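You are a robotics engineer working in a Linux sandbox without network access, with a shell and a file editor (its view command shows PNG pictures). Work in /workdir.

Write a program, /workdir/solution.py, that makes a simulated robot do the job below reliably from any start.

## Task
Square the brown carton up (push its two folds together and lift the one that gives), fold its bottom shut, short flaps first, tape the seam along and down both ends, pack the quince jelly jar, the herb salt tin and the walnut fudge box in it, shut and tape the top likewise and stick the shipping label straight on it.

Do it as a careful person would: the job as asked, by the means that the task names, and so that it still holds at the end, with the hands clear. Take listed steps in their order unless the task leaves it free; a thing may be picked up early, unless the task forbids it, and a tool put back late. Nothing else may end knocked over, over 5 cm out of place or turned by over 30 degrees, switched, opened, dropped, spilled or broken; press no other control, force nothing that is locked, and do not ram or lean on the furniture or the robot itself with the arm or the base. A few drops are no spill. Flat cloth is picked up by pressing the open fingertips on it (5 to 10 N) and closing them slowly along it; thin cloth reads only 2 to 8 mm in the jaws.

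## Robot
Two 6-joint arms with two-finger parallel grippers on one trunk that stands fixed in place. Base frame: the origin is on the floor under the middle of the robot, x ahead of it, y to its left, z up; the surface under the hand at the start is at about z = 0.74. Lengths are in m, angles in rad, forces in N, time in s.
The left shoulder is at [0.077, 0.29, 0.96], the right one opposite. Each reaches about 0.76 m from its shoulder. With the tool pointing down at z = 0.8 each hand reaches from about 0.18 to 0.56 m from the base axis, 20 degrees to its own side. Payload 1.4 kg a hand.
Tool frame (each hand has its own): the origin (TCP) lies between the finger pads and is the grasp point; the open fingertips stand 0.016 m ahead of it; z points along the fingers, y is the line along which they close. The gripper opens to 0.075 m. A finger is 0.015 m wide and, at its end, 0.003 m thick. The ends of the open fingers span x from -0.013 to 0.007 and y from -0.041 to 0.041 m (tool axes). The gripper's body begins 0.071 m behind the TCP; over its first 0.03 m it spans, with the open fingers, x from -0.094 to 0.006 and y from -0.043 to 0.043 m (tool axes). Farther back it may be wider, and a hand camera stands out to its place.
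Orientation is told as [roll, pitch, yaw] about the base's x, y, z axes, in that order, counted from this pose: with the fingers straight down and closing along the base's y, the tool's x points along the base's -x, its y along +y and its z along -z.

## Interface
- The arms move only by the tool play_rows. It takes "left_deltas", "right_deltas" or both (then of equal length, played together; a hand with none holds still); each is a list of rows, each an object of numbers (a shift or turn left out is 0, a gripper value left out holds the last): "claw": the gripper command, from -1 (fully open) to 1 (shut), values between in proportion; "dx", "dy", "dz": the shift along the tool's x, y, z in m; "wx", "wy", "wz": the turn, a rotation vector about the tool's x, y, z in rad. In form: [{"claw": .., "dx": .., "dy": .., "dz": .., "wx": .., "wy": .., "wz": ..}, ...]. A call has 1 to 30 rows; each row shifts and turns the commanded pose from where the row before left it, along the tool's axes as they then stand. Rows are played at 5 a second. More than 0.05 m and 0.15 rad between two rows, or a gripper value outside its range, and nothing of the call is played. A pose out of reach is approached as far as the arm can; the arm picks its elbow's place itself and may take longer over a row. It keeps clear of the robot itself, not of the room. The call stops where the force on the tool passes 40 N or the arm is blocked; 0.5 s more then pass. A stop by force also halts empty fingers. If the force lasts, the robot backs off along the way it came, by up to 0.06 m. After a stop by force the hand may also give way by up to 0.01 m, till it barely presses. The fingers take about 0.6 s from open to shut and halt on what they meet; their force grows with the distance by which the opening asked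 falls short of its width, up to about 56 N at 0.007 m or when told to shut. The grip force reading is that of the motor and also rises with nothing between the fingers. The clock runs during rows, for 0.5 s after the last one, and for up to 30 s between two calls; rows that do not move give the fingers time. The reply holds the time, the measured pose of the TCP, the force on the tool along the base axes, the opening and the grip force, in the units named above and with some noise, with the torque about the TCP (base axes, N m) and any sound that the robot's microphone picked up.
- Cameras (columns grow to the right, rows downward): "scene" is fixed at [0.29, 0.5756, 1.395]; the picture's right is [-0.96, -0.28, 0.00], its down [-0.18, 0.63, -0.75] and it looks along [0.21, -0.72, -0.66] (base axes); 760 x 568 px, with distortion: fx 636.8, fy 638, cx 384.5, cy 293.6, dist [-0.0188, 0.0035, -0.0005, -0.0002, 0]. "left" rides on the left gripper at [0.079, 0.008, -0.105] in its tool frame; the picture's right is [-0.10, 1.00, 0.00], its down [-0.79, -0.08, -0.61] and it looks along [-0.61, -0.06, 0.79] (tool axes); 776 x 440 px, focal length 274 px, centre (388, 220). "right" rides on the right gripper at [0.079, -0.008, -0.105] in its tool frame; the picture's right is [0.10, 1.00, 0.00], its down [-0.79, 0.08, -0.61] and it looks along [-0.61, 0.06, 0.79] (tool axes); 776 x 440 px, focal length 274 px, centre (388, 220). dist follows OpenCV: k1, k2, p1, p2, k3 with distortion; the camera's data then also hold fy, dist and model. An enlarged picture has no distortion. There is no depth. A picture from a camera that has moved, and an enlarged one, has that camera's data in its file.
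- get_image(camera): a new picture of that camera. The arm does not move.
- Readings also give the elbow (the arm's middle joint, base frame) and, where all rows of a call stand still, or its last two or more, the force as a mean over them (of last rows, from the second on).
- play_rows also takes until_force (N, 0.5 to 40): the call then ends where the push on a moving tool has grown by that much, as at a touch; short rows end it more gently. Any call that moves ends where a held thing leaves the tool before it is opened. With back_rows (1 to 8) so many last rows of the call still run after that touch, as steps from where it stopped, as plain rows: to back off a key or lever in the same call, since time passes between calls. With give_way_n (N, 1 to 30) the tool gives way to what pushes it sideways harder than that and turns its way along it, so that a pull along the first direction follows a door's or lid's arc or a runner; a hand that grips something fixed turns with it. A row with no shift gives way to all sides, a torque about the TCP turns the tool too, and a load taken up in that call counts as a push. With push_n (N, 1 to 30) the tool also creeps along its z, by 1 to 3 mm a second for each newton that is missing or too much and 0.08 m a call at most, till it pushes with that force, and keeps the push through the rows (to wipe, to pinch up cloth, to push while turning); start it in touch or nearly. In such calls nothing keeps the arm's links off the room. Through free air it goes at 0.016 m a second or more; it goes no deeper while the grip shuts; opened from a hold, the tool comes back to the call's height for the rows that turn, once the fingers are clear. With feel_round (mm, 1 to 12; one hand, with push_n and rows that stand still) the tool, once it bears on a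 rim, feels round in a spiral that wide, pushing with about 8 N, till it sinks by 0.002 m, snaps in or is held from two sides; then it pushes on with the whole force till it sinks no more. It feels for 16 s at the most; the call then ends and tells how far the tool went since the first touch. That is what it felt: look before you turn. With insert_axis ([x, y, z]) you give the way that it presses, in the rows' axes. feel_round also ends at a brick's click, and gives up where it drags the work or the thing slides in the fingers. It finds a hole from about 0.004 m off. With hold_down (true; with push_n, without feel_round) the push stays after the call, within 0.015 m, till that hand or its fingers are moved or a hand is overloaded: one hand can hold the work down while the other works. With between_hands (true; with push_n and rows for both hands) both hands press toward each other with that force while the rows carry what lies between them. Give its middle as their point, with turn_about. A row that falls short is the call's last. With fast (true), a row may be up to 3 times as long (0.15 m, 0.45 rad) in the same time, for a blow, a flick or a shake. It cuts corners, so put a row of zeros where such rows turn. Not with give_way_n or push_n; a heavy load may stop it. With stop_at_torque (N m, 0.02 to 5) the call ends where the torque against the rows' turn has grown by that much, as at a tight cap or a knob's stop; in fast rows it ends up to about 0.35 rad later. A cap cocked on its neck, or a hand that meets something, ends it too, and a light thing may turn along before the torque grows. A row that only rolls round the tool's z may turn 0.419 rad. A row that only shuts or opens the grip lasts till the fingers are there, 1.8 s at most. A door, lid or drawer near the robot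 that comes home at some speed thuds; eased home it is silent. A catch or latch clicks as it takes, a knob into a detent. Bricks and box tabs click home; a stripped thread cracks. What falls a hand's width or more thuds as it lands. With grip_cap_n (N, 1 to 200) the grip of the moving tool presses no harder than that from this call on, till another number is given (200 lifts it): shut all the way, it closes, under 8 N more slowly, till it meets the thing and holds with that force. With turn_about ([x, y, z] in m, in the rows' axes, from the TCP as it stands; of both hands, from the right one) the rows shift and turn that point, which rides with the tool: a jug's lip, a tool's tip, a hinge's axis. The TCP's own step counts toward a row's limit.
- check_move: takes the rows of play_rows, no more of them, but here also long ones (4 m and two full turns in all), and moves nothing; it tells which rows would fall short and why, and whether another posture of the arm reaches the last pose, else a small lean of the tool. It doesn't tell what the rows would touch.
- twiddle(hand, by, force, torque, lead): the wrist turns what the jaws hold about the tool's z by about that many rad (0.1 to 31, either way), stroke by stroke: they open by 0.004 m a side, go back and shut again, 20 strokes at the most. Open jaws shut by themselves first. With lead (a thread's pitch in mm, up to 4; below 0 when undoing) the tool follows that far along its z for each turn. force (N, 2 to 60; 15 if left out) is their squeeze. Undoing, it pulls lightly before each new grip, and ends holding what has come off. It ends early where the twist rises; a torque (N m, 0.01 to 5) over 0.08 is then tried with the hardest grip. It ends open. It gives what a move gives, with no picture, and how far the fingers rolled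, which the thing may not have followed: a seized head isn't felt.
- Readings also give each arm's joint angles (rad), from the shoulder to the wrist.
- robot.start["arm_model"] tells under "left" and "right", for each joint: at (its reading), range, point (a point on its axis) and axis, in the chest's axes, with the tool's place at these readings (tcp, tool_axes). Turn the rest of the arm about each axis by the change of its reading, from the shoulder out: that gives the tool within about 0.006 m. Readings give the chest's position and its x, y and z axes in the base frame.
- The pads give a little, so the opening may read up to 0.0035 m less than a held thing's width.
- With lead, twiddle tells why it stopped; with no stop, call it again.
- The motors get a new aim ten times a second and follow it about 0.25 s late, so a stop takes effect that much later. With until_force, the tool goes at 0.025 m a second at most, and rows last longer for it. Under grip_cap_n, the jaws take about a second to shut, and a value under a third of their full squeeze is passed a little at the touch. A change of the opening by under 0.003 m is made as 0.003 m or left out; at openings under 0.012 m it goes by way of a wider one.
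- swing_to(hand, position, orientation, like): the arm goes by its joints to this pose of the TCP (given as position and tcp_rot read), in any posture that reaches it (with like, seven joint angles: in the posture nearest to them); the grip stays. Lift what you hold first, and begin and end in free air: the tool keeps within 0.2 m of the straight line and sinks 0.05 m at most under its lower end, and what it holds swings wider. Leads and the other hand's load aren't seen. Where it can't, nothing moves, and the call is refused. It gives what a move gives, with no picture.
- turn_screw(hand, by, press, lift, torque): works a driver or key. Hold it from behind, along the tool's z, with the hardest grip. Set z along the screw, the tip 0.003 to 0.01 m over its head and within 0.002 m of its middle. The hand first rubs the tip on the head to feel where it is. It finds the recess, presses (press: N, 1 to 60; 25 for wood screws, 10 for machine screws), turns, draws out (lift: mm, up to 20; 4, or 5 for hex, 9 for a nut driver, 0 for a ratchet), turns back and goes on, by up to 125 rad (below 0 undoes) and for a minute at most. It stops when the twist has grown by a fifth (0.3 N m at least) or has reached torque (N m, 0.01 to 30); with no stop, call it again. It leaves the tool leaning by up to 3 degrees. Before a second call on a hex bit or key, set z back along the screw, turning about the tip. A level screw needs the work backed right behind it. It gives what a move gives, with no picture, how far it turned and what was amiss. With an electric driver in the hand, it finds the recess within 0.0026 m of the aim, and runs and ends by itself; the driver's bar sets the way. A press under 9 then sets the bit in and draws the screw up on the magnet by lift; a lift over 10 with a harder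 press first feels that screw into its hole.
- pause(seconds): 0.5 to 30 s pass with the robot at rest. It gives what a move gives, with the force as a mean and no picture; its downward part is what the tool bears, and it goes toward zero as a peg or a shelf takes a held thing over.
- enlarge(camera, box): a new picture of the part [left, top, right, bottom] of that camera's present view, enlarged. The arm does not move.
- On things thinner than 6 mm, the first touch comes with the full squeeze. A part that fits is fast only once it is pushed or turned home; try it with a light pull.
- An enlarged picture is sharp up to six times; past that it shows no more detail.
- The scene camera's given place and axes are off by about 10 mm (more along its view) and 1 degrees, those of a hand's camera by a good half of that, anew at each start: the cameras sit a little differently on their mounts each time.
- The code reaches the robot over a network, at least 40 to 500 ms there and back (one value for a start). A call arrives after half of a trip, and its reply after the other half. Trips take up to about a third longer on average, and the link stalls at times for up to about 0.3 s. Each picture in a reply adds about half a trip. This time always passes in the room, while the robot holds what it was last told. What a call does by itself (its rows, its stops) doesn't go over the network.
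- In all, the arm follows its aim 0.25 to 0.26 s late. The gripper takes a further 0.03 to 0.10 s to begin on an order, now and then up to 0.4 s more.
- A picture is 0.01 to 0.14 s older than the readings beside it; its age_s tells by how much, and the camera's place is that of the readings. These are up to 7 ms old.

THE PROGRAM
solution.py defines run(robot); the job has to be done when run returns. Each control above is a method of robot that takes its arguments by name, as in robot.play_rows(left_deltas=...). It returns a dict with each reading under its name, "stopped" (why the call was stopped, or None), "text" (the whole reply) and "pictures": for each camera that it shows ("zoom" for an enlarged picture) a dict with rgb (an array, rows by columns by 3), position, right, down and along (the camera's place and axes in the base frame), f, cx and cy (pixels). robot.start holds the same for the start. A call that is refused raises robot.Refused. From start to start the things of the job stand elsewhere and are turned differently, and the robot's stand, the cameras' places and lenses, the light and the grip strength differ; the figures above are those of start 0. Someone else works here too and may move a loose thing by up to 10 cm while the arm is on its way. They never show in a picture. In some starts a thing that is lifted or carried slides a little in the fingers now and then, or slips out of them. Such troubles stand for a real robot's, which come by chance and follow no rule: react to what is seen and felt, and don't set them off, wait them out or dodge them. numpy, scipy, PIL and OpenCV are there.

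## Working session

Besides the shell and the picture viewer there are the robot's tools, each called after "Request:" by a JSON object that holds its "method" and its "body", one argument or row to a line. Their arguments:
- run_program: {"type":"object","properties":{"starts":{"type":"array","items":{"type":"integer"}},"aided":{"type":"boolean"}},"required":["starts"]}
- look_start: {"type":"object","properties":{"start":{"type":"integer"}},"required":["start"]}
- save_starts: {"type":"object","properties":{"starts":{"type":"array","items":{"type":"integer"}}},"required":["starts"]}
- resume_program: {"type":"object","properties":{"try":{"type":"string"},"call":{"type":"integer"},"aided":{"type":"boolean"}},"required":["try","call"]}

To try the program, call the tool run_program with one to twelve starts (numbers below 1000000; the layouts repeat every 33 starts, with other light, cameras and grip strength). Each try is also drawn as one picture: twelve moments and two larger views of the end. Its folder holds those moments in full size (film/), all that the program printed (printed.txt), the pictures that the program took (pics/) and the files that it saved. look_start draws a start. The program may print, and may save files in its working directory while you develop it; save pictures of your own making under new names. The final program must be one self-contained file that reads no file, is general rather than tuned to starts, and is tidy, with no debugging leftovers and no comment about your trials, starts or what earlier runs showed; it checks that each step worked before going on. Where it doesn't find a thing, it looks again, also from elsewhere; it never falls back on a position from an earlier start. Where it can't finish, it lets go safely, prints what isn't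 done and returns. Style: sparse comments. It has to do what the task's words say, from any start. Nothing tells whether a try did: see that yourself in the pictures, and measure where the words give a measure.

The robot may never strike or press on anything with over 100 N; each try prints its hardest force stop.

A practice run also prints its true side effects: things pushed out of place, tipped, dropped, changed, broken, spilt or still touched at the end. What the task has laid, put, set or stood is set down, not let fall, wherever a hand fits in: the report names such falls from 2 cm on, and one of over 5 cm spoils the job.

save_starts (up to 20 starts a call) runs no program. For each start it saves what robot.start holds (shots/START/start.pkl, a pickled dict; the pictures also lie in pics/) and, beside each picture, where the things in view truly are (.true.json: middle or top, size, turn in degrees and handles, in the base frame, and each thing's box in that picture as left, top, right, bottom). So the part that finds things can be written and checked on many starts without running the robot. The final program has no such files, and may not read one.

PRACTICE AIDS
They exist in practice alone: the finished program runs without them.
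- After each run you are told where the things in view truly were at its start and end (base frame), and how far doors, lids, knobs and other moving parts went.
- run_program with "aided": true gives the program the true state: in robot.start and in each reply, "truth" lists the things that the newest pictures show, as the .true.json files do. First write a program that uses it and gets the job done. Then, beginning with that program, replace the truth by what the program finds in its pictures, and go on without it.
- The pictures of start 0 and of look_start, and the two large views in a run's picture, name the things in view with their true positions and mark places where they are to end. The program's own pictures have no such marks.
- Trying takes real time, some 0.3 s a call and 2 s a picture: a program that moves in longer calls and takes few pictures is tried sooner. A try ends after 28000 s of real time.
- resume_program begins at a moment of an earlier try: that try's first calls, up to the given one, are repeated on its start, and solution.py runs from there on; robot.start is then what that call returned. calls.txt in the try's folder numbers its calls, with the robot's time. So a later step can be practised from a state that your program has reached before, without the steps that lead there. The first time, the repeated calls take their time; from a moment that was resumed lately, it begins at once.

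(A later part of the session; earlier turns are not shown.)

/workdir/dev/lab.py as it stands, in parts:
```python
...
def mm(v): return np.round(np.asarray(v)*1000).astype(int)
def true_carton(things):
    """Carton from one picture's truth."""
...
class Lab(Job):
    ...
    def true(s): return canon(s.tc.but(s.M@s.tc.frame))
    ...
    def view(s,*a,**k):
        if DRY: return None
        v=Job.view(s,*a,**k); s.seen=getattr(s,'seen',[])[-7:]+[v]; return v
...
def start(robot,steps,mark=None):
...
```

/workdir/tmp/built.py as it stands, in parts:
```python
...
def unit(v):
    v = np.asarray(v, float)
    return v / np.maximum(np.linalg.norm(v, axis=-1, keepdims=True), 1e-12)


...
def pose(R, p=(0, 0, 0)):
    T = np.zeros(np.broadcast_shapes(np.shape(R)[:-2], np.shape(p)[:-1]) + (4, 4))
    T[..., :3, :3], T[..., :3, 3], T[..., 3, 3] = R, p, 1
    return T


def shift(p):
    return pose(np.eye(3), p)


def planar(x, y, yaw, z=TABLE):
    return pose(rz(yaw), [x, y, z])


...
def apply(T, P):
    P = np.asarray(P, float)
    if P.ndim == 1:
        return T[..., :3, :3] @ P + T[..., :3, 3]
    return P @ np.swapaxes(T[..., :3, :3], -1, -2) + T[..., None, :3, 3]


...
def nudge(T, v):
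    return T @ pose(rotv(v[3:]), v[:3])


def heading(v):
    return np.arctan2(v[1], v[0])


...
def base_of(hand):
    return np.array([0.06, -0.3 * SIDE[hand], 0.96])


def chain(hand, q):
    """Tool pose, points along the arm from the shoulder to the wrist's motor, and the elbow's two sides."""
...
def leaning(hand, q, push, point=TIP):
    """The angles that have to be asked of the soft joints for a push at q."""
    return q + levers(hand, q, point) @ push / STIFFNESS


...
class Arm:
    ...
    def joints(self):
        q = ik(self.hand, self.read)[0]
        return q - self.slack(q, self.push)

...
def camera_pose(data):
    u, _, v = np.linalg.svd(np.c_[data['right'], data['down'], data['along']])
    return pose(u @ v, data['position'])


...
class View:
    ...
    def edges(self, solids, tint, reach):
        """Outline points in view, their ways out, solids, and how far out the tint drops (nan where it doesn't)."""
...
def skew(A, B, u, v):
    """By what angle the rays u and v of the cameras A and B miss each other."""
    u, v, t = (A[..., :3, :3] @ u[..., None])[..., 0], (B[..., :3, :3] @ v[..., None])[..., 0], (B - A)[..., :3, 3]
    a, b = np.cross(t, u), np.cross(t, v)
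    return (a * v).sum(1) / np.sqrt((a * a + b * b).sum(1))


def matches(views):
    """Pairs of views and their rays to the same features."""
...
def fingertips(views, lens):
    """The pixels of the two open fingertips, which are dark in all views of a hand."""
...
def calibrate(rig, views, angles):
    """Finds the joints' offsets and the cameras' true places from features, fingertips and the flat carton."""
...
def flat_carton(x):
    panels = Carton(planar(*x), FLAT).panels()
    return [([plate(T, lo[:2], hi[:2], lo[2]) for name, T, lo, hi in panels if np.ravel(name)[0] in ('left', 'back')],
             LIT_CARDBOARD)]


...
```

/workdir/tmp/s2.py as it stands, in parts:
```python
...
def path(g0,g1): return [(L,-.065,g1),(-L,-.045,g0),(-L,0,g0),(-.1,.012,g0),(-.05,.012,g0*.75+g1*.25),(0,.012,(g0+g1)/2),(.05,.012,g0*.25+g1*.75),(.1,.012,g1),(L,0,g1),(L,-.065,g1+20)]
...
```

```bash
cd /workdir; cat src/j_pack.py src/l_label.py
```

```text
# ---------------------------------------------------------------- loose things

# For each: its width in the jaws, their opening, their squeeze, its weight and its centre of mass.
GRIPS = {'box': (.05, OPEN, 12, 1.2, (0, 0, .018)), 'jar': (.054, OPEN, 25, 2.2, (0, 0, .037)),
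         'tin': (.052, OPEN, 20, 1.2, (0, 0, .03)), 'gun': (.022, .055, 200, 4.5, (.02, 0, .029))}
# For each good: its place on the carton's floor, its lean toward the middle, the tool's pitch, and the grip's place.
STOWAGE = {'box': ((0, -.038), -20, -5, .01), 'jar': ((0, .034), 12, 10, 0), 'tin': ((.067, .03), 12, 5, 0)}
FLOOR = 2 * CARD + 0.0005


def over(rig, name, G):
    return [(raised(G, up), rig.solids(None, [name])) for up in (0, .06)]


def pick_up(rig, hand, name, holds, cost=0.0):
    """Takes a thing with the best of the holds and lifts it a little. Returns the hold as it came out."""
    arm, (width, jaws, squeeze, weight, centre) = rig[hand], GRIPS[name]
    for _ in range(5):
        before = rig.places[name]
        roll = np.abs(ik(hand, before @ holds)[0][:, 5]) * 0.05
        H = holds[select(hand, f'take the {name}', holds, over(rig, name, before), hand_points(jaws), cost + roll)]
        rig.travel(**{hand: raised(before @ H, 0.065)}, jaws={hand: jaws})
        G = rig.see(name, hand)
        if (np.array(gap(G, before)) > [0.02, 0.2]).any():
            continue
        rig.move(**{hand: [raised(G @ H, 0.045), G @ H]}, step=0.02)
        rig.settle(hand)
        rig.grip(hand, 0, grip_cap_n=squeeze)
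        if abs(arm.width - width) < 0.006:
            H = inv(G) @ arm.now()
            arm.carry(apply(inv(H), points_of(name)), weight, apply(inv(H), centre), (name, H))
            del rig.things[name]
            rig.move(**{hand: raised(G @ H, 0.03)}, step=0.02)
            return H
        let_go(rig, hand, jaws)
        rig.move(**{hand: raised(G @ H, 0.065)})
    raise Failed(f'the {name} could not be gripped')


def let_go(rig, hand, width):
    rig[hand].carry()
    rig[hand].point = TIP
    rig.grip(hand, width, 4, grip_cap_n=200)


def put_down(rig, hand, G):
    name, H = rig[hand].held
    rig.travel(**{hand: raised(G @ H, 0.03)})
    rig.move(**{hand: raised(G @ H, 0.004)}, step=0.012)
    rig[hand].carry()
    rig.note(name, G)
    rig.move(**{hand: raised(G @ H, -0.001)}, step=0.005)
    let_go(rig, hand, GRIPS[name][1])
    rig.move(**{hand: raised(G @ H, 0.065)})
    rig.see(name, hand)


def holds_on(name, pitches, along=0.0):
    """The tool's poses on a good, with the fingertips a little under its top, and the pitch of each."""
    yaw, pitch = grid((0, 180) if name == 'box' else range(0, 360, 15), pitches)
    R = rz(rad(yaw)) @ ry(rad(pitch)) @ axes(-EZ, EX)
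    depth = 0.018 if name == 'box' else 0.023
    return pose(R, rz(rad(yaw)) @ EX * along + EZ * (GOODS[name][2] - depth)) @ shift(-TIP), pitch


def move_good(rig, name, spots, cost, suits=lambda G: True):
    """The left hand takes a good to the cheapest free spot that suits."""
    holds, pitch = holds_on(name, range(-45, 36, 10))
    radius, P = np.hypot(*GOODS[name][:2]) / 2, np.c_[spots, np.full(len(spots), TABLE + 0.015)]
    cost = cost + 8 * np.maximum(0, radius + 0.035 - rig.room(P, [name]))
    inside = rig.on_table(P)
    spots = spots[inside > 0.036][np.argsort((cost + 5 * np.maximum(0, 0.055 - inside))[inside > 0.036])][:60]
    need(len(spots), f'there is no room for the {name}')
    turns = pose(rz(rad(np.arange(0, 360, 10))))
    reach = np.mean([ik('left', planar(*spot, 0) @ turns[::3, None] @ holds)[1] > 0.3 for spot in spots[:20]], (0, 1))
    H = pick_up(rig, 'left', name, holds, abs(abs(pitch) - 20) * .008 - reach)
    for spot in spots:
        G = planar(*spot, 0)
        q, margin = ik('left', G @ turns @ H)
        good = (rig.room(apply(G @ turns, points_of(name)), [name]).min(1) > 0.015) & (margin > 0.15)
        good[good] = [suits(G @ turn) for turn in turns[good]]
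        k, merit = best_of('left', turns @ H, over(rig, name, G), hand_points(OPEN), 0, abs(q[:, 5]) * 0.1 + ~good, 0.012)
        if merit > 0.5 and good[k]:
            put_down(rig, 'left', G @ turns[k])
            return
    raise Failed(f'there is no room for the {name}')


def make_room(rig, flat, sliding):
    """Moves the goods that stand where the carton or the left hand will pass."""
    half = Carton(flat, rad(45))
    states = [Carton(flat, FLAT), Carton(flat, rad(105)), *plan_standing(rig, half)[3],
              *(standing(*SPOT[False], rad(angle)) for angle in (45, 90, 140)), standing(*TURNED)]
    hand = [flat @ on_strip(-.145, 0) @ plan_opening(rig, flat)[0]]
    if sliding:
        hand += [T @ shift(-EX * .01) @ plan_slide(rig, rig.carton.frame, flat)[0]['left'] for T in (rig.carton.frame, flat)]
    swept = np.vstack([*(state.points() for state in states), *apply(np.array(hand), hand_points(0))])
    spots = np.c_[tuple(grid(np.arange(.27, .55, .02), np.arange(0, .42, .02)))]
    for name in sorted(GOODS, key=lambda name: -rig.places[name][1, 3]):
        low = swept[swept[:, 2] < TABLE + GOODS[name][2] + 0.03]
        if distance(rig.things[name][''], low).min() < 0.025:
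            away = np.linalg.norm(spots[:, None] - low[:, :2], axis=2).min(1) - GOODS[name][0] / 2
            near = np.linalg.norm(spots - rig.places[name][:2, 3], axis=1)
            move_good(rig, name, spots, near + 10 * np.maximum(0, 0.05 - away))


def stow(rig, name):
    """The right hand sets a good down in the carton, leaning so that the hand stays clear of the walls."""
    (x, y), lean, pitch, along = STOWAGE[name]
    holds = holds_on(name, [pitch], along)[0]

    def in_reach(G):
        return best_of('right', holds, over(rig, name, G), hand_points(OPEN), room=0.012)[1] > 0.6

    if not in_reach(rig.places[name]):
        spots = np.c_[tuple(grid(np.arange(.29, .48, .02), np.arange(-.06, .11, .02)))]
        move_good(rig, name, spots, np.linalg.norm(spots - [.32, -.02], axis=1), in_reach)
    rig.travel(left=REST['left'])
    pick_up(rig, 'right', name, holds)
    lid = rig.see_carton(rig.carton).lid()
    floor = planar(*lid[:2, 3], heading(lid[:3, 0]), TABLE + FLOOR)
    edge = -np.sign(y) * GOODS[name][1] / 2 * EY

    def inside(up, part):
        T = floor @ shift(np.array([x, y * part, up]) + edge) @ pose(rx(rad(lean) * part)) @ shift(-edge)
        return within_reach('right', T @ holds[0])

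    way = [inside(*point) for point in ((.205, 0), (.15, 0), (.1, .3), (.06, .75), (.015, 1))]
    rig.travel(right=way[0])
    rig.move(right=way[1:], step=0.025)
    rig.settle('right')
    rig.move(right=inside(-0.002, 1), step=0.008)
    rig.debug('stowed')
    let_go(rig, 'right', GOODS[name][1] + 0.01)
    del rig.places[name]
    rig.move(right=[inside(0, 1) @ shift(-EZ * 0.03), *way[2:0:-1], inside(0.18, 0)], step=0.025)
    rig.travel(right=REST['right'])
# ---------------------------------------------------------------- the label

def plan_label(rig, L, lid):
    """A pinch on the label's overhanging corner, how the label tips in it on the stand, and its place on the lid."""
    slant, side, roll, turn, first, last = grid(range(15, 76, 15), (-1, 1), (-1, 1), (0, 180), range(0, 31, 5),
                                                (5, 10, 15))
    ahead, up = np.c_[np.cos(rad(slant)), -side * np.sin(rad(slant)), 0 * slant], roll[:, None] * EZ
    tips = np.c_[0 * slant - 0.03, side * 0.02, 0 * slant]
    holds = pose(np.stack([np.cross(up, ahead), up, ahead], -1), tips) @ shift(-TIP)

    def tipped(pitch, across):
        corner = np.c_[0 * slant + LABEL[0] / 2, -side * across, 0 * slant]
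        return shift(corner) @ pose(rotv(np.cross(EZ, ahead) * rad(pitch)[:, None])) @ shift(-corner)

    taken = tipped(first, 0.02)
    places = pose(rz(rad(turn))) @ shift(side[:, None] * EY * 0.037)
    laid = places @ tipped(last, LABEL[1] / 2)
    meeting = pose((taken @ holds)[:, :3, :3], tips) @ shift(-TIP)
    low = pose((laid @ holds)[:, :3, :3], apply(places @ holds, TIP) + EZ * 0.006) @ shift(-TIP)
    options = np.array([meeting @ shift(-EZ * 0.04), meeting, taken @ holds, laid @ holds, low @ shift(-EZ * 0.04)])
    points = hand_points(0.01)
    k = select('left', 'place the label', options, [(T, rig.solids()) for T in (L, L, L, lid, lid)],
               points[points[:, 2] < -0.012], first * .012 + last * .015 + abs(slant - 60) * .003, 0.008)
    return holds[k], meeting[k], taken[k], places[k], laid[k], low[k]


def take_label(rig, lid):
    """The left hand pinches the label's overhanging corner and lifts it off its stand. Returns the plan for it."""
    L = raised(rig.see('label', 'left', closely=True), LABEL_HEIGHT)
    H, meeting, taken, place, laid, low = plan_label(rig, L, lid)
    rig.travel(left=L @ meeting @ shift(-EZ * 0.04), jaws={'left': 0.035})
    rig.move(left=L @ meeting, step=0.015)
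    rig.settle('left')
    parts = np.linspace(0, 1, 7)
    rig.play({'left': [between(L @ meeting, L @ taken @ H, t) for t in parts] + [L @ taken @ H] * 2},
             {'left': 0.024 * (1 - parts)})
    rig.move(left=raised(rig['left'].aim, 0.025), step=0.008)
    rig['left'].carry(apply(inv(H), shell([*-LABEL / 2, 0], [*LABEL / 2, 0], .02)))
    return H, lid @ place, lid @ laid @ H, lid @ low


def see_label(rig, L, loose):
    """How the label lies off the pose L, as a motion in the level plane, and how much of its outline is there."""
    def motion(x):
        return shift(L[:3, 3] + [*x[:2], 0]) @ pose(rz(x[2])) @ shift(-L[:3, 3])

    def model(x):
        return [([plate(nudge(motion(x) @ L, [0, 0, *x[3:], 0]), -LABEL / 2, LABEL / 2, 0)], LIGHT)]

    views = rig.glance(apply(L, shell([-.09] * 3, [.09] * 3, 1)))
    for aside in (.5, 0, None):
        x, share, errors = fit(views, model, np.zeros(6), [.01, .01, .2, *np.array([.005, .15, .15]) * loose],
                               (.02, .012, .008, .004, .003))
        rig.debug_label(views, L, x, share, errors)
        if aside is None or (share > 0.6 and errors[:2].max() < 0.003):
            return motion(x), share
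        views += rig.visit('right', L[:3, 3], [.3, aside, -1], 0.28)


def stick_label(rig):
    """The left hand lays the label on one half of the lid; the right one presses it on, part by part."""
    left, lid = rig['left'], rig.see_carton(rig.carton).lid()
    H, D, T, low = take_label(rig, lid)
    rig.travel(left=raised(T, 0.03))
    rig.settle('left')
    left.carry()
    off, share = see_label(rig, left.now() @ inv(H), 1)
    need(share > 0.3, 'the label is not in the fingers')
    back = rig.see_carton(rig.carton).lid() @ inv(lid)
    D, T, low = back @ D, back @ inv(off) @ T, back @ inv(off) @ low
    dabs = [D @ shift([u, v, 0]) for u, v in ((.025, 0), (.042, 0), (.008, 0), (-.012, 0), (-.04, 0))]
    stages = [*((dabs[0], {**rig.solids(), **arm_solids('left', low @ shift(-EZ * back), .01)}) for back in (0, .04)),
              (raised(dabs[0], .04), {**rig.solids(), **arm_solids('left', raised(T, .03), .01)}),
              (dabs[1], rig.solids()), (dabs[-1], rig.solids())]
    K, merit = choose('right', stages, lambda R: 0.5 * np.arccos(-R[:, 2, 2]))
    need(merit > 0.1, 'the right hand finds no way to press the label on')

    def dab(P):
        rig.move(right=[raised(P @ K, .015), raised(P @ K, .003)], step=.015)
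        rig.move(right=P @ K, step=.005, pushes={'right': -EZ * 6})

    def lift():
        rig.press(right=0 * EZ)
        rig.move(right=raised(rig['right'].aim, .015))

    rig.move(left=raised(T, 0.02))
    rig.settle('left')
    rig.move(left=[T, low], step=.008)
    rig.travel(right=raised(dabs[0] @ K, .04), jaws={'right': 0})
    dab(dabs[0])
    rig.grip('left', .008, 3)
    rig.move(left=raised(low, .002) @ shift(-EZ * .04), step=.008)
    rig.travel(left=REST['left'])
    for P in dabs[1:]:
        lift()
        dab(P)
    lift()
    rig.travel(right=REST['right'])
    rig.label = D


def check_label(rig):
    off, share = see_label(rig, rig.label, 0.02)
    need(share > 0.3, 'the label is not on the lid')
    need(abs(heading(off[:3, 0])) < rad(10), 'the label is on askew')
```

```bash
cd /workdir; ls -t tmp/*.py | head -20; ls runs/082_start1 | head -30; ls runs/082_start1/pics | head -30; grep -h "cal \|found" runs/08[0-2]*/printed.txt; grep -l calibrate tmp/*.py; cat tmp/t12.py | head -20
```

```text
tmp/built.py
tmp/build.py
tmp/e3.py
tmp/e2.py
tmp/t30.py
tmp/e1.py
tmp/t22.py
tmp/t21.py
tmp/e81.py
tmp/t20.py
tmp/e80.py
tmp/t19.py
tmp/t18.py
tmp/t17.py
tmp/t16.py
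tmp/t15.py
tmp/t14.py
tmp/t13.py
tmp/t12.py
tmp/t11.py
calls.txt
film
film.png
fit_073.pkl
fit_077.pkl
fit_102.pkl
fit_106.pkl
fit_125.pkl
fit_146.pkl
fit_158.pkl
fit_170.pkl
fit_182.pkl
fit_194.pkl
fit_206.pkl
fit_218.pkl
fit_239.pkl
fit_251.pkl
joints.pkl
mark_half.pkl
mark_s0.pkl
mark_s1.pkl
mark_stood.pkl
pics
printed.txt
see_047.pkl
see_056.pkl
see_058.pkl
solution.py
000_left.json
000_left.png
000_right.json
000_right.png
000_scene.json
000_scene.png
001_zoom.json
001_zoom.png
005_left.json
005_left.png
007_left.json
007_left.png
010_left.json
010_left.png
012_left.json
012_left.png
015_left.json
015_left.png
017_left.json
017_left.png
020_left.json
020_left.png
023_left.json
023_left.png
025_left.json
025_left.png
028_left.json
028_left.png
032_right.json
032_right.png
  cal 0.67 0.29 [ 0.7  1.5 -1.1 -1.   0.7  0.5] [-1.9  0.1  1.  -1.4 -2.9 -0.8] trunk [  0   0   3 -10 -12   0] flat [ 520 -199] -64.0
  found box [ 0 -2] jar [-1 -2] tin [-1 -2] gun [2 1] label [-1 -2] table [ 282 -819] -1.0 1.26 3
  cal 0.49 0.29 [-0.9  1.2 -0.6  2.7  0.2 -1.3] [ 0.8  0.1  0.3  0.1 -0.7 -5. ] trunk [ 0  0  2 -1 -8  1] flat [ 469 -151] -87.0
  found box [2 0] jar [3 0] tin [3 1] gun [-2  1] label [ 2 -1] table [ 274 -821] 2.0 1.26 4
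  cal 0.80 0.35 [-3.4  1.4 -0.8  3.  -0.2  0.5] [ 3.4  0.7  0.  -5.5  0.1 -5.7] trunk [  0   0   0  -9 -15   1] flat [454 -51] -106.0
  found box [ 2 -1] jar [ 1 -2] tin [0 0] gun [-2  0] label [-1 -3] table [ 234 -744] 1.0 1.25 2
  cal 0.78 0.29 [-2.2  1.4 -0.7  2.   1.4 -2.1] [ 1.8  0.6 -0.  -5.  -2.8 -2.6] trunk [  0   0   0  -5 -17   0] flat [ 422 -136] -61.0
  found box [-1 -2] jar [-1 -1] tin [-2  0] gun [3 2] label [-2 -2] table [ 247 -771] 3.0 1.27 2
  cal 0.63 0.27 [-2.4  1.8 -0.8  0.6 -0.5  1.5] [ 2.4  0.2  0.9 -5.8  0.7 -2.5] trunk [  0   0   3  -6 -14   1] flat [ 507 -212] -76.0
  found box [ 1 -2] jar [ 2 -1] tin [2 0] gun [-2  2] label [ 1 -2] table [ 297 -911] 2.0 1.29 3
  cal 0.57 0.30 [-1.7  1.5 -0.2  3.9 -1.4 -0.9] [ 1.5  0.3  0.5 -0.8  0.4 -3.5] trunk [  0   0   0  -4 -23   1] flat [497 -30] -116.0
  found box [-1  0] jar [-1  0] tin [-2  0] gun [0 3] label [-2 -1] table [ 328 -723] 3.0 0.99 3
  cal 0.66 0.30 [-3.2  1.7 -0.3  1.4  2.  -0.7] [ 3.3  0.4  0.6 -7.3 -0.3  1.5] trunk [  0   0   3   1 -22   1] flat [487  34] -104.0
  found box [0 1] jar [2 0] tin [-1  1] gun [-4  4] label [ 0 -3] table [ 315 -709] 4.0 1.18 3
  cal 0.55 0.28 [-0.2  1.2 -1.  -3.   1.6 -3.8] [-0.3  0.6  0.2 -4.9 -2.5 -3.1] trunk [  0   0   4  -8 -15   1] flat [485 -99] -73.0
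  found box [ 0 -1] jar [0 0] tin [-2  1] gun [3 1] label [-3 -3] table [ 286 -722] 1.0 1.24 3
tmp/built.py
tmp/t11.py
tmp/v1.py
import sys; sys.path.insert(0,'/workdir/dev')
from lab import *
def load(run):
    R=[]
    with open(f'/workdir/runs/{run}/joints.pkl','rb') as f:
        while 1:
            try: R.append(pickle.load(f))
            except EOFError: break
    return R
def grav(h,q):
    T,J,_=chain(h,q); out=leaning(h,q,EZ*1.0,HAND_CENTRE)-q
    return out*STIFFNESS
if __name__=='__main__':
  for run in sys.argv[1:]:
    R=load(run)
    for h in HANDS:
        S=[r for r in R if r['hand']==h and not r['push'].any() and r['weight']==0 and 'travel' in r['who'] and r['rows']<30]
        ex=np.array([r['cmd']-r['read'] for r in S]); lag=np.array([r['lag'] for r in S]); G=np.array([grav(h,r['read']) for r in S]); Q=np.array([r['read'] for r in S])
        print(run,h,len(S))
        for j in range(6):
```

```bash
cd /workdir; cat tmp/t11.py; cat runs/082_start1/pics/005_left.json; ls runs/082_start1/pics | sed -n 30,60p; head -20 runs/082_start1/calls.txt | cut -c1-200; cat tmp/v1.py | head -40
```

```text
"""offline survey from a run's pictures"""
import sys; sys.path.insert(0,'/workdir/dev')
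from lab import *
import json,lab
def load(f):
    d=json.load(open(f[:-3]+'json')); d=d.get('camera',d) if isinstance(d.get('camera'),dict) else d; d['rgb']=cv2.imread(f)[...,::-1].copy(); return d
for run in sys.argv[1:]:
    n=int(run.split('start')[1]); 
    class R: start=pickle.load(open(f'shots/{n}/start.pkl','rb'))
    g=Job(R); views=[]; angles=[]
    for h in HANDS:
        for a in HANDS: g[a].read=ASIDE[a]
        for f in sorted(glob.glob(f'runs/{run}/pics/0[0-5]*_{h}.png'))[1:11]:
            d=load(f); g.call=lambda *a,**k:{'pictures':{h:d}}; views.append(g.view(h,margin=.004)); angles.append(g[h].joints())
    g.debug_cal=lambda x,a,b:print(run,f'cal {np.median(abs(a)):.2f} {np.median(abs(b)):.2f} tips',b[[0,1,2,3,24,25,26,27]].round(1),deg(x[:6]).round(1),deg(x[12:18]).round(1),'trunk',mm(x[24:30]),'flat',mm(x[30:32]),deg(x[32]).round())
    calibrate(g,views,np.array(angles))
{"position": [0.3292, 0.3061, 1.0175], "right": [0.1614, 0.8029, -0.5739], "down": [0.7768, 0.2554, 0.5757], "along": [0.6088, -0.5387, -0.5824], "f": 273.9, "cx": 388.0, "cy": 220.0, "age_s": 0.017}032_right.png
035_right.json
035_right.png
037_right.json
037_right.png
040_right.json
040_right.png
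043_right.json
043_right.png
046_right.json
046_right.png
048_right.json
048_right.png
051_right.json
051_right.png
053_right.json
053_right.png
056_right.json
056_right.png
058_zoom.json
058_zoom.png
061_right.json
061_right.png
071_right.json
071_right.png
074_left.json
074_left.png
078_scene.json
078_scene.png
089_zoom.json
089_zoom.png
1 0.1 s enlarge
2 3.6 s play_rows
3 7.0 s play_rows
4 7.0 s get_image
5 9.6 s play_rows
6 9.7 s get_image
7 13.5 s play_rows
8 13.6 s get_image
9 15.8 s play_rows
10 15.9 s get_image
11 21.1 s play_rows
12 21.2 s get_image
13 25.0 s play_rows
14 25.1 s get_image
15 29.1 s play_rows
16 29.2 s get_image
17 35.8 s play_rows
18 35.9 s get_image
19 38.3 s play_rows
20 38.4 s get_image
import sys; sys.path.insert(0,'/workdir/dev')
from lab import *
import lab
class St:
    def __init__(s,n): s.start=pickle.load(open(f'/workdir/shots/{n%33}/start.pkl','rb'))
def load(n,run='074'):
    V,A,T,lens,scene=pickle.load(open(f'/workdir/runs/{run}_start{n}/survey.pkl','rb')); g=Rig(St(n))
    W=[]
    for v,q in zip(V,[*A,None]):
        for h in HANDS: g[h].read=fk(h,q) if h==v.camera else ASIDE[h]
        W.append(View(v.camera,dict(rgb=v.rgb,f=v.f,cx=v.centre[0]+.5,cy=v.centre[1]+.5),v.T,g.blockers(v.eye,.015 if q is None else .004)))
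    if run=='074':
        B=A.copy()
        for k,h in enumerate(np.repeat(HANDS,10)): g[h].lag=np.sign(A[k]-(A[k-1] if k%10 else ik(h,ASIDE[h])[0])); B[k]=A[k]-g[h].slack(A[k],0*EZ)
        A=B
    return g,W,A,T
def tcp_err(g,ref):
    for k,h,p in ((0,'left',[.36,-.15,.76]),(12,'right',[.445,-.42,.76]),(0,'left',[.42,-.1,.93]),(12,'right',[.45,-.2,.93])):
        q=ik(h,within_reach(h,pose(rz(-.5*(h=='left'))@ry(-.3)@DOWN,p)))[0]; yield mm(fk(h,q+g[h].offsets)[:3,3]-fk(h,q+ref[k:k+6])[:3,3])
if __name__=='__main__':
  lab.VERB=len(sys.argv)>1
  for n in map(int,sys.argv[1:] or (3,24,23,10)):
    g,V,A,T=load(n); t=time.time(); x,a,b=calibrate(g,V,A); c=T['brown carton']
    print(n,f'{time.time()-t:.0f}s',len(a),len(b),np.median(abs(a)).round(2),np.median(abs(b)).round(2),'carton err',((x[36:38]-c['centre'][:2])*1000).round(1),deg(wrap(x[38]-rad(c['yaw']))).round(2))
    for k in (0,12): print('   ',deg(x[k:k+6]).round(2),(x[k+6:k+9]*1000).round(1),deg(x[k+9:k+12]).round(2))
    print('   ',(x[24:27]*1000).round(1),deg(x[27:30]).round(2),'trunk',(x[30:36]*1000).round(1))
    for v in V: v.colour=None
    pickle.dump((V,x),open(f'/workdir/tmp/cal_{n}.pkl','wb'))
```

```bash
cd /workdir; cat > tmp/c1.py <<'E'
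"""offline survey from a run's pictures, with variants"""
import sys; sys.path.insert(0,'/workdir/dev')
from lab import *
import json,lab
def load(f):
    d=json.load(open(f[:-3]+'json')); d['rgb']=cv2.imread(f)[...,::-1].copy(); return d
def survey(run):
    n=int(run.split('start')[1]); 
    class R: start=pickle.load(open(f'shots/{n%33}/start.pkl','rb'))
    g=Job(R); views=[]; angles=[]
    for h in HANDS:
        for a in HANDS: g[a].read=ASIDE[a]
        last=ik(h,ASIDE[h])[0]
        for f in sorted(glob.glob(f'runs/{run}/pics/0[0-5]*_{h}.png'))[1:11]:
            d=load(f); g.call=lambda *a,**k:{'pictures':{h:d}}
            q=ik(h,camera_pose(d)@inv(g[h].lens))[0]; g[h].lag=np.sign(q-last); last=q
            views.append(g.view(h,margin=.004)); angles.append(g[h].joints())
    T=json.load(open(glob.glob(f'shots/{n%33}/pics/*scene.true.json')[0]))
    T=T if isinstance(T,list) else T.get('things',T)
    return g,views,np.array(angles),{t['name']:t for t in T}
if __name__=='__main__':
  for run in sys.argv[1:]:
    g,views,angles,T=survey(run); t=T['brown carton']; T0=[v.T for v in views]
    for name,q1 in (('as is',.8),('q1 0',.01)):
        lab.DOUBT[[0,12]]=rad(q1)
        for v,M in zip(views,T0): v.T=M
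        g.debug_cal=lambda x,a,b:print(run,name,f'cal {np.median(abs(a)):.2f} {np.median(abs(b)):.2f}',deg(x[:6]).round(1),mm(x[6:9]),deg(x[9:12]).round(1),deg(x[12:18]).round(1),mm(x[18:21]),deg(x[21:24]).round(1),'trunk',mm(x[24:30]),'flat-true',mm(x[30:32]-t['centre'][:2]),(deg(x[32])-t['yaw']).round(1))
        calibrate(g,views,angles)
E
time python tmp/c1.py 082_start1 082_start8 082_start9
```

```text
082_start1 as is cal 0.80 0.34 [-3.4  1.4 -0.8  3.  -0.2  0.5] [-1 -2  3] [-0.2  0.1  0.3] [ 3.4  0.7  0.  -5.6  0.1 -5.7] [-1 -1  3] [ 0.  -0.1  0.2] trunk [  0   0   0  -9 -15   1] flat-true [ 9 20] 3.6
082_start1 q1 0 cal 1.54 0.36 [-0.   0.9 -0.6  2.7 -0.3  0.4] [-1 -2  2] [-0.   0.2  0.1] [ 0.  -1.3  5.3 -8.3 -0.1 -4.6] [  6   4 -17] [-0.  -1.1 -0.5] trunk [  0   0   1   7 -11   1] flat-true [-11  -2] 0.1
082_start8 as is cal 0.65 0.30 [-3.2  1.7 -0.3  1.4  2.  -0.7] [ 3  1 -6] [-0.8 -0.  -0.2] [ 3.3  0.4  0.7 -7.4 -0.3  1.5] [ 3 -2 -2] [-0.1 -0.1  0.7] trunk [  0   0   3   1 -22   1] flat-true [13 29] 3.8
082_start8 q1 0 cal 1.44 0.32 [ 0.   1.4 -0.5  1.1  1.8 -0.9] [ 2  1 -5] [-0.8 -0.  -0.4] [  0.   -1.3   5.7 -10.2  -0.6   2.2] [  8   2 -27] [ 0.1 -0.3  0.2] trunk [ 0  0  6  2 -9  1] flat-true [-3  0] 0.7
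082_start9 as is cal 0.55 0.28 [-0.2  1.2 -1.  -3.1  1.6 -3.8] [-7 -2 18] [-0.1  0.6  0.3] [-0.3  0.6  0.2 -4.9 -2.5 -3.1] [-1  4  5] [-0.1  0.2  0.1] trunk [  0   0   4  -8 -14   1] flat-true [16  5] 0.1
082_start9 q1 0 cal 0.64 0.29 [-0.   1.2 -0.9 -2.9  1.8 -3.5] [-6 -2 18] [-0.1  0.4  0.6] [-0.   0.6  0.4 -5.  -2.6 -3.2] [-1  4  4] [-0.1  0.1  0.2] trunk [  0   0   3 -11 -16   1] flat-true [15  6] 0.3
real	1m15.972s
user	1m31.245s
sys	0m2.695s
```

```bash
cd /workdir; cat > tmp/c2.py <<'E'
"""calibration with more freedoms, the world fixed by the truth"""
from c1 import *
def solve(g,views,angles,T,doubt,M):
    i,j,u,v=M
    tips=[fingertips([w for w in views if w.camera==h],g[h].lens) for h in HANDS]
    t=T['brown carton']; flat=np.array([*t['centre'][:2],rad(t['yaw'])]); N=20
    def cameras(x):
        return np.vstack([nudge(shift(base_of(h)),y[12:18])@shift(-base_of(h))@nudge(fk(h,q+y[:6]+y[19]*(leaning(h,q,EZ*HAND_WEIGHT,HAND_CENTRE)-q)),y[6:12])@g[h].lens for h,q,y in zip(HANDS,np.split(angles,2),np.split(x,2))])
    def misses(x,S):
        C=cameras(x); f=1+np.repeat([x[18],x[N+18]],10); sc=np.c_[1/f,1/f,np.ones(20)]
        parts=[skew(C[i],C[j],u*sc[i],v*sc[j])*views[0].f]
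        for h,y,p in zip(HANDS,np.split(x,2),tips):
            Y=apply(inv(nudge(np.eye(4),y[6:12])@g[h].lens),FINGER_ENDS); parts+=[(Y[:,:2]/Y[:,2:]*views[0].f*(1+y[18])+views[0].centre-p).ravel()]*6
        for k,P,n in S:
            Y=apply(inv(C[k])@planar(*flat),P)/sc[k]; parts.append((unit(Y)*n).sum(1)*views[k].f)
        return np.concatenate(parts)
    return cameras,misses,flat
if __name__=='__main__':
  for run in sys.argv[1:]:
    g,views,angles,T=survey(run); M=matches(views); out={}
    g.debug_cal=lambda x,a,b:out.update(x=x); lab.matches=lambda v:M
    fl=calibrate(g,views,angles); x0=out['x']; S=[]
    for k,w in enumerate(views):
        P,side,_,off=w.edges(*flat_carton(fl)[0],.003); P,side,off=(p[np.isfinite(off)] for p in (P,side,off))
        n=unit(np.cross(P+side*off[:,None]-w.eye,np.cross(side,P-w.eye))); S.append((k,apply(inv(planar(*fl)),P),n@w.T[:3,:3]))
    pickle.dump((M,S,angles,T,x0,fl),open(f'tmp/c2_{run}.pkl','wb'))
    cameras,misses,flat=solve(g,views,angles,T,None,M)
    for name,base,f,flex in (('base xyz',[.03]*3+[1e-6]*3,1e-6,1e-6),('base all',[.03]*3+[.03,.03,1e-6],1e-6,1e-6),('+f+flex',[.03]*3+[.03,.03,1e-6],.03,.3)):
        D=np.tile(np.r_[rad([3,3,3,5,5,5]),[.01]*3,rad([.7]*3),base,f,flex],2); x=np.zeros(40)
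        for k in (0,1): x[20*k+1:20*k+12]=x0[12*k+1:12*k+12]
        for scale in (30,15,8,4,2,1.2,.8,.8):
            for _ in range(2):
                r=misses(x,S); J=np.array([misses(x+d,S)-r for d in np.eye(40)*1e-6]).T/1e-6; w=.3/(scale**2+r**2)
                H=J.T@(J*w[:,None])+np.diag(D**-2); x-=np.linalg.solve(H,J.T@(w*r)+x/D**2)
        print(run,name,f'{np.median(abs(r[:len(M[0])])):.2f} {np.median(abs(r[len(M[0]):])):.2f}')
        for y in np.split(x,2): print('    q',deg(y[:6]).round(1),'mount',mm(y[6:9]),deg(y[9:12]).round(1),'base',mm(y[12:15]),deg(y[15:17]).round(1),'f',y[18].round(3),'flex',y[19].round(2))
E
cd /workdir; time python tmp/c2.py 082_start1 082_start8 082_start9
```

```text
082_start1 base xyz 0.69 0.39
    q [ 0.2  0.6 -0.8  3.2 -0.3  1.2] mount [-1 -2  3] [-0.2  0.   1.1] base [17  4  3] [ 0. -0.] f 0.0 flex 0.0
    q [ 0.2  0.5 -0.  -5.6  0.1 -5.9] mount [0 0 4] [ 0.2 -0.3  0.2] base [-22  -1   8] [-0.  0.] f 0.0 flex 0.0
082_start1 base all 0.67 0.33
    q [ 0.1  1.3 -0.8  3.  -0.2  0.7] mount [-1 -2  3] [-0.2  0.1  0.5] base [12  3 -4] [-0.4 -1.1] f 0.0 flex 0.0
    q [ 0.1  0.2  0.1 -5.6  0.  -5.8] mount [0 0 4] [ 0.1 -0.3  0.3] base [-21   3   9] [-0.8 -0. ] f 0.0 flex 0.0
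082_start1 +f+flex 0.50 0.30
    q [ 0.1  1.4 -0.5  2.9 -0.3  0.4] mount [ 0 -2  0] [-0.2 -0.1  0.1] base [12  2 -3] [-0.1 -1. ] f 0.005 flex 0.05
    q [ 0.1  0.2 -0.7 -4.4 -0.  -5.2] mount [ 1 -1  1] [ 0.1 -0.3 -0.2] base [-21   3   3] [-1.   0.1] f 0.003 flex 0.07
082_start8 base xyz 0.54 0.32
    q [ 0.8  1.  -0.3  1.5  2.  -0.6] mount [ 3  2 -6] [-0.8 -0.1 -0.3] base [11  3  9] [ 0. -0.] f 0.0 flex 0.0
    q [-0.2  0.5  0.9 -7.9 -0.3  1.1] mount [ 5 -2 -2] [-0.1 -0.2  1. ] base [-30  -2  16] [-0. -0.] f 0.0 flex 0.0
082_start8 base all 0.55 0.24
    q [ 0.6  1.7 -0.4  1.6  2.  -0.7] mount [ 2  1 -6] [-0.8  0.1 -0.3] base [6 0 1] [-0.1 -1.6] f 0.0 flex 0.0
    q [-0.2  0.4  0.9 -7.8 -0.3  1.2] mount [ 4 -2 -2] [-0.2 -0.1  1.1] base [-32  -2  10] [-0.1 -0.7] f 0.0 flex 0.0
082_start8 +f+flex 0.48 0.24
    q [ 0.6  1.6 -0.3  1.6  2.  -0.7] mount [ 2  1 -7] [-0.8  0.1 -0.3] base [ 6 -1  0] [-0.1 -1.5] f 0.0 flex 0.01
    q [-0.2  0.4  0.4 -7.  -0.4  1. ] mount [ 4 -1 -4] [-0.1 -0.1  1.3] base [-31  -2   6] [-0.3 -0.7] f 0.0 flex 0.05
082_start9 base xyz 0.45 0.36
    q [-0.1  0.7 -0.7 -3.3  1.6 -3.8] mount [-6 -1 18] [-0.1  0.5  0.3] base [-14  -4  10] [-0. -0.] f 0.0 flex 0.0
    q [-0.2  0.4  0.3 -5.  -2.5 -2.9] mount [0 5 6] [-0.   0.1 -0.3] base [-15  -7  13] [-0. -0.] f 0.0 flex 0.0
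082_start9 base all 0.49 0.28
    q [-0.2  1.5 -1.  -3.2  1.7 -4.2] mount [-7 -1 18] [ 0.   0.6 -0.2] base [-18  -5   1] [-0.5 -1.2] f 0.0 flex 0.0
    q [-0.3  0.5  0.3 -4.9 -2.5 -3.1] mount [-1  4  5] [-0.1  0.2  0.1] base [-16  -5   8] [-0.5 -0.7] f 0.0 flex 0.0
082_start9 +f+flex 0.41 0.26
    q [-0.2  1.5 -0.7 -3.3  1.6 -4.4] mount [-6 -2 16] [-0.1  0.5 -0.4] base [-17  -6   2] [-0.3 -1. ] f 0.002 flex 0.04
    q [-0.3  0.5 -0.4 -4.1 -2.6 -3.1] mount [-1  5  5] [-0.   0.1  0.1] base [-16  -5   3] [-0.6 -0.7] f -0.002 flex 0.05
real	0m56.751s
user	1m17.763s
sys	0m1.558s
```

```bash
cd /workdir; cat > tmp/c3.py <<'E'
from c1 import *
for n in (1,8,9):
    s=pickle.load(open(f'shots/{n}/start.pkl','rb'))
    for h in HANDS:
        q=np.array(s[h+'_joint angles']); q6=np.delete(q,2); m=s['arm_model'][h]
        print(n,h,q,mm(fk(h,q6)[:3,3]-s[h+'_position']),mm(s[h+'_position']),'elbow',mm(chain(h,q6)[1][1]-s[h+'_elbow']), (m['joints'][0] if 'joints' in m else list(m)[:3]))
E
python tmp/c3.py
```

```text
1 left [0.239 0.171 0.    1.653 1.311 1.578 0.236] [0 0 0] [326 226 976] elbow [0 1 0] ['at', 'range', 'point']
1 right [0.716 0.206 0.    1.395 1.511 1.581 0.712] [0 0 0] [ 264  -87 1029] elbow [0 0 0] ['at', 'range', 'point']
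8 left [0.145 0.225 0.    1.585 1.326 1.58  0.141] [0 0 0] [345 253 977] elbow [0 1 0] ['at', 'range', 'point']
8 right [0.82  0.405 0.    1.347 1.403 1.585 0.806] [0 0 0] [272 -30 977] elbow [0 0 0] ['at', 'range', 'point']
9 left [-0.635  0.087  0.     1.765  1.297  1.58  -0.63 ] [0 0 0] [251 474 973] elbow [0 1 0] ['at', 'range', 'point']
9 right [0.745 0.239 0.    1.573 1.326 1.585 0.733] [0 0 0] [264 -75 976] elbow [-1  0 -1] ['at', 'range', 'point']
```

```bash
cd /workdir; ls -d runs/08* runs/07[5-9]*; cat > tmp/c4.py <<'E'
from c1 import *
for run in sys.argv[1:]:
    g,views,angles,T=survey(run); M=matches(views); out={}
    g.debug_cal=lambda x,a,b:out.update(x=x); _m=lab.matches; lab.matches=lambda v:M
    fl=calibrate(g,views,angles); x0=out['x']; S=[]; lab.matches=_m
    for k,w in enumerate(views):
        P,side,_,off=w.edges(*flat_carton(fl)[0],.003); P,side,off=(p[np.isfinite(off)] for p in (P,side,off))
        n=unit(np.cross(P+side*off[:,None]-w.eye,np.cross(side,P-w.eye))); S.append((k,apply(inv(planar(*fl)),P),n@w.T[:3,:3]))
    tips=[fingertips([w for w in views if w.camera==h],g[h].lens) for h in HANDS]
    Q=[];L=[]
    for h in HANDS:
        last=ik(h,ASIDE[h])[0]
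        for f in sorted(glob.glob(f'runs/{run}/pics/0[0-5]*_{h}.png'))[1:11]:
            q=ik(h,camera_pose(json.load(open(f[:-3]+'json')))@inv(g[h].lens))[0]; Q.append(q); L.append(np.sign(q-last)); last=q
    s=g.robot.start
    pickle.dump(dict(M=M,S=S,Q=np.array(Q),L=np.array(L),T=T,x0=x0,fl=fl,tips=tips,lens=[g[h].lens for h in HANDS],f=views[0].f,c=views[0].centre,q0=[np.delete(s[h+'_joint angles'],2) for h in HANDS]),open(f'tmp/c4_{run}.pkl','wb'))
E
(python tmp/c4.py 082_start1 082_start8 082_start9 $(basename runs/080_*) & python tmp/c4.py 082_start4 082_start6 082_start11 $(basename runs/081_*); wait); ls tmp/c4_*
```

```text
runs/075_start3
runs/076_start0
runs/076_start7
runs/077_start0
runs/077_start7
runs/078_start7
runs/079_start0
runs/080_start5
runs/081_start12
runs/082_start1
runs/082_start11
runs/082_start4
runs/082_start6
runs/082_start8
runs/082_start9
tmp/c4_080_start5.pkl
tmp/c4_081_start12.pkl
tmp/c4_082_start1.pkl
tmp/c4_082_start11.pkl
tmp/c4_082_start4.pkl
tmp/c4_082_start6.pkl
tmp/c4_082_start8.pkl
tmp/c4_082_start9.pkl
```

```bash
cd /workdir; cat > tmp/c5.py <<'E'
"""joint fit over starts; shared: sag terms, play, base tilt, f"""
from c1 import *
D_=[pickle.load(open(f,'rb')) for f in sorted(glob.glob('tmp/c4_*.pkl'))]; names=[f[7:-4] for f in sorted(glob.glob('tmp/c4_*.pkl'))]
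for d in D_:
    d['own']=np.vstack([leaning(h,q,EZ*HAND_WEIGHT,HAND_CENTRE)-q for h,q in zip(HANDS,np.split(d['Q'],2))]); t=d['T']['brown carton']; d['flat']=planar(*t['centre'][:2],rad(t['yaw']))
# shared: flex 6, link sag 2 (q2 by sin q2, q3 by sin(q2+q3)), play 6, f, tilt 4
def angles(d,s):
    Q=d['Q']; A=Q-s[:6]*d['own']-s[8:14]*d['L']; A[:,1]+=s[6]*np.sin(Q[:,1])+s[7]*np.sin(Q[:,1]+Q[:,2]-BEND); A[:,2]+=s[7]*np.sin(Q[:,1]+Q[:,2]-BEND); return A
def misses(d,x,s):
    i,j,u,v=d['M']; A=angles(d,s); f=1+s[14]; sc=np.array([1/f,1/f,1])
    C=np.vstack([nudge(shift(base_of(h)),np.r_[y[12:15],t,0])@shift(-base_of(h))@nudge(fk(h,q+y[:6]),y[6:12])@L for h,q,y,L,t in zip(HANDS,np.split(A,2),np.split(x,2),d['lens'],np.split(s[15:19],2))])
    parts=[skew(C[i],C[j],u*sc,v*sc)*d['f']]
    for y,p,L in zip(np.split(x,2),d['tips'],d['lens']):
        Y=apply(inv(nudge(np.eye(4),y[6:12])@L),FINGER_ENDS); parts+=[(Y[:,:2]/Y[:,2:]*d['f']*f+d['c']-p).ravel()]*6
    for k,P,n in d['S']: parts.append((unit(apply(inv(C[k])@d['flat'],P)/sc)*n).sum(1)*d['f'])
    return np.concatenate(parts)
DX=np.tile(np.r_[rad([1,1,1,5,3,5]),[.006,.006,.01],rad([.6]*3),[.03]*3],2); S0=np.r_[[.1]*6,0,0,PLAY,0,0,0,0,0]
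X=[np.concatenate([np.r_[0,y[1:],0,0,0] for y in np.split(d['x0'][:24],2)]) for d in D_]
def solve(DS,scales):
    global X
    s=S0.copy(); free=np.flatnonzero(DS)
    for scale in scales:
        n=30*len(X); H=np.diag(np.r_[np.tile(DX,len(X)),DS[free]]**-2.); g=np.r_[np.concatenate(X),(s-S0)[free]]*np.diag(H); R=[]
        for k,(d,x) in enumerate(zip(D_,X)):
            r=misses(d,x,s); J=np.array([misses(d,x+e,s)-r for e in np.eye(30)*1e-6]+[misses(d,x,s+e)-r for e in np.eye(19)[free]*1e-6]).T/1e-6; w=.3/(scale**2+r**2)
            I=np.r_[30*k+np.arange(30),n+np.arange(len(free))]; H[np.ix_(I,I)]+=J.T@(J*w[:,None]); g[I]+=J.T@(w*r); R.append((np.median(abs(r[:len(d['M'][0])])),np.median(abs(r[len(d['M'][0]):]))))
        st=np.linalg.solve(H,g); X=[x-e for x,e in zip(X,np.split(st[:n],len(X)))]; s[free]-=st[n:]
    print('res',np.mean(R,0),'flex',s[:6].round(3),'link',s[6:8].round(4),'play',mm(s[8:14]*10)/10,'f',s[14].round(4),'tilt',deg(s[15:]).round(2)); return s
solve(np.zeros(19),(30,20,10,6,3,2,1.2,.8,.8))
solve(np.r_[[.2]*6,.05,.05,np.zeros(11)],(2,1.2,.8,.8,.8))
solve(np.r_[[.2]*6,.05,.05,[.003]*6,.02,[.03]*4],(2,1.2,.8,.8,.8))
s=solve(np.r_[[.2]*6,.05,.05,[.003]*6,.02,[0]*4],(2,1.2,.8,.8,.8))
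for nm,d,x in zip(names,D_,X):
    for h,y,q0 in zip(HANDS,np.split(x,2),d['q0']):
        home=ik(h,pose(DOWN,[.3,-SIDE[h]*.14,.976]))[0]
        print(nm,h[0],deg(y[:6]).round(1),'base',mm(y[12:]),'start',mm(fk(h,q0+y[:6])[:3,3]+y[12:]-fk(h,q0)[:3,3]),'home',mm(fk(h,home+y[:6])[:3,3]+y[12:]-fk(h,home)[:3,3]))
pickle.dump((X,s),open('tmp/c5.pkl','wb'))
E
time python tmp/c5.py
```

```text
Traceback (most recent call last):
  File "/workdir/tmp/c5.py", line 5, in <module>
    d['own']=np.vstack([leaning(h,q,EZ*HAND_WEIGHT,HAND_CENTRE)-q for h,q in zip(HANDS,np.split(d['Q'],2))]); t=d['T']['brown carton']; d['flat']=planar(*t['centre'][:2],rad(t['yaw']))
                                                                                                                ~~~~~~^^^^^^^^^^^^^^^^
KeyError: 'brown carton'

real	0m0.796s
user	0m0.647s
sys	0m0.066s
```

```bash
cd /workdir; python - <<'E'
import pickle,glob,json
for f in sorted(glob.glob('tmp/c4_*.pkl')):
    d=pickle.load(open(f,'rb'))
    if 'brown carton' not in d['T']:
        n=int(f.split('start')[1][:-4])
        for g in glob.glob(f'shots/{n}/pics/*.true.json'):
            T=json.load(open(g)); T=T if isinstance(T,list) else T.get('things',T)
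            d['T'].update({t['name']:t for t in T})
        print(f,'brown carton' in d['T'],list(d['T'])[:20]); pickle.dump(d,open(f,'wb'))
E
time python tmp/c5.py
```

```text
tmp/c4_082_start6.pkl False ['quince jelly jar', 'brown carton inside', 'herb salt tin', 'walnut fudge box', 'shipping label', 'brown carton back bottom flap', 'brown carton right bottom flap', 'brown carton back wall', 'brown carton right wall', 'brown carton front bottom flap', 'brown carton left bottom flap', 'brown carton back top flap', 'brown carton right top flap', 'brown carton left wall', 'brown carton front top flap', 'brown carton left top flap']Traceback (most recent call last):
  File "/workdir/tmp/c5.py", line 5, in <module>
    d['own']=np.vstack([leaning(h,q,EZ*HAND_WEIGHT,HAND_CENTRE)-q for h,q in zip(HANDS,np.split(d['Q'],2))]); t=d['T']['brown carton']; d['flat']=planar(*t['centre'][:2],rad(t['yaw']))
                                                                                                                ~~~~~~^^^^^^^^^^^^^^^^
KeyError: 'brown carton'

real	0m0.608s
user	0m0.592s
sys	0m0.047s
```

```bash
cd /workdir; python - <<'E'
import sys; sys.path.insert(0,'tmp')
from c1 import *
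d=pickle.load(open('tmp/c4_082_start6.pkl','rb')); c=true_carton(list(d['T'].values())); d['T']['brown carton']=dict(centre=apply(c.frame,EZ*CARD/2),yaw=deg(heading(c.frame[:3,0]))); print(d['T']['brown carton'],d['fl']); pickle.dump(d,open('tmp/c4_082_start6.pkl','wb'))
E
time python tmp/c5.py
```

```text
{'centre': array([ 0.504, -0.037,  0.742]), 'yaw': np.float64(-117.18924944122077)} [ 0.497 -0.03  -2.02 ]
res [0.571 0.361] flex [0.1 0.1 0.1 0.1 0.1 0.1] link [0. 0.] play [3.  2.5 1.5 1.5 2.  2. ] f 0.0 tilt [0. 0. 0. 0.]
res [0.451 0.307] flex [ 0.1   -0.028  0.273  0.044  0.038  0.181] link [ 0.012 -0.004] play [3.  2.5 1.5 1.5 2.  2. ] f 0.0 tilt [0. 0. 0. 0.]
res [0.399 0.256] flex [ 0.1   -0.114  0.252  0.067  0.105  0.126] link [ 0.013 -0.002] play [2.9 2.  1.3 1.2 1.3 1.7] f 0.0019 tilt [-0.   -0.94 -0.32 -0.79]
res [0.433 0.306] flex [0.1   0.015 0.153 0.053 0.036 0.115] link [ 0.009 -0.001] play [2.5 1.6 1.3 1.7 1.5 2.2] f 0.0014 tilt [0. 0. 0. 0.]
080_start5 l [-0.1 -0.1 -0.2 -0.8  0.6  0.3] base [-2 -4  0] start [0 0 1] home [ 2 -4  0]
080_start5 r [-0.5 -0.7  0.9 -0.6 -2.9 -0.9] base [ 7 -7  3] start [ 4 -3  3] home [ 3 -3  4]
081_start12 l [ 0.4  0.1 -0.1  3.1  0.2 -1.4] base [20  1 -3] start [10 -5  0] home [ 8  7 -1]
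081_start12 r [-0.8 -0.5  0.3  0.7 -0.6 -5.1] base [ 4  6 -1] start [ 2 -1  1] home [ 2 -1  1]
082_start1 l [ 0.1 -0.2 -0.2  3.4 -0.3  0.1] base [18  2 -4] start [4 3 1] home [5 7 1]
082_start1 r [ 0.1 -0.   0.1 -5.1  0.1 -5. ] base [-18   2   1] start [-3 12 -1] home [ 0  8 -2]
082_start11 l [ 0.3  0.   0.   2.2  1.4 -2.4] base [11 -4 -1] start [ 1 -4  1] home [4 5 0]
082_start11 r [-0.5 -0.1  0.1 -4.6 -2.7 -3. ] base [-16  -3   2] start [-1  8  1] home [-2  9  1]
082_start4 l [ 0.1  0.1  0.1  1.  -0.6  1.2] base [13  2  0] start [ 8  2 -1] home [ 7  1 -1]
082_start4 r [ 0.2 -0.3  0.5 -5.1  0.7 -3.1] base [-17   2   4] start [ 2 -1  1] home [0 8 1]
082_start6 l [-0.2 -0.1  0.3  4.6 -1.5 -1.4] base [22  3 -2] start [2 6 2] home [ 3 11  2]
082_start6 r [-0.1 -0.2  0.5 -0.4  0.5 -4. ] base [6 6 4] start [7 1 3] home [6 1 3]
082_start8 l [ 0.8  0.   0.3  1.8  1.9 -0.6] base [14  1  1] start [5 4 2] home [7 7 1]
082_start8 r [-0.3 -0.2  1.2 -7.3 -0.3  1.4] base [-25   0   8] start [-7 20  2] home [-2 13  1]
082_start9 l [-0.1 -0.3  0.1 -3.   1.5 -4.4] base [-11  -7   2] start [-4  8  3] home [ 2 -5  1]
082_start9 r [-0.3 -0.2  0.1 -4.1 -2.5 -3.2] base [-12  -5   4] start [-3  8  4] home [0 6 3]
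real	0m14.709s
user	0m26.075s
sys	0m0.192s
```

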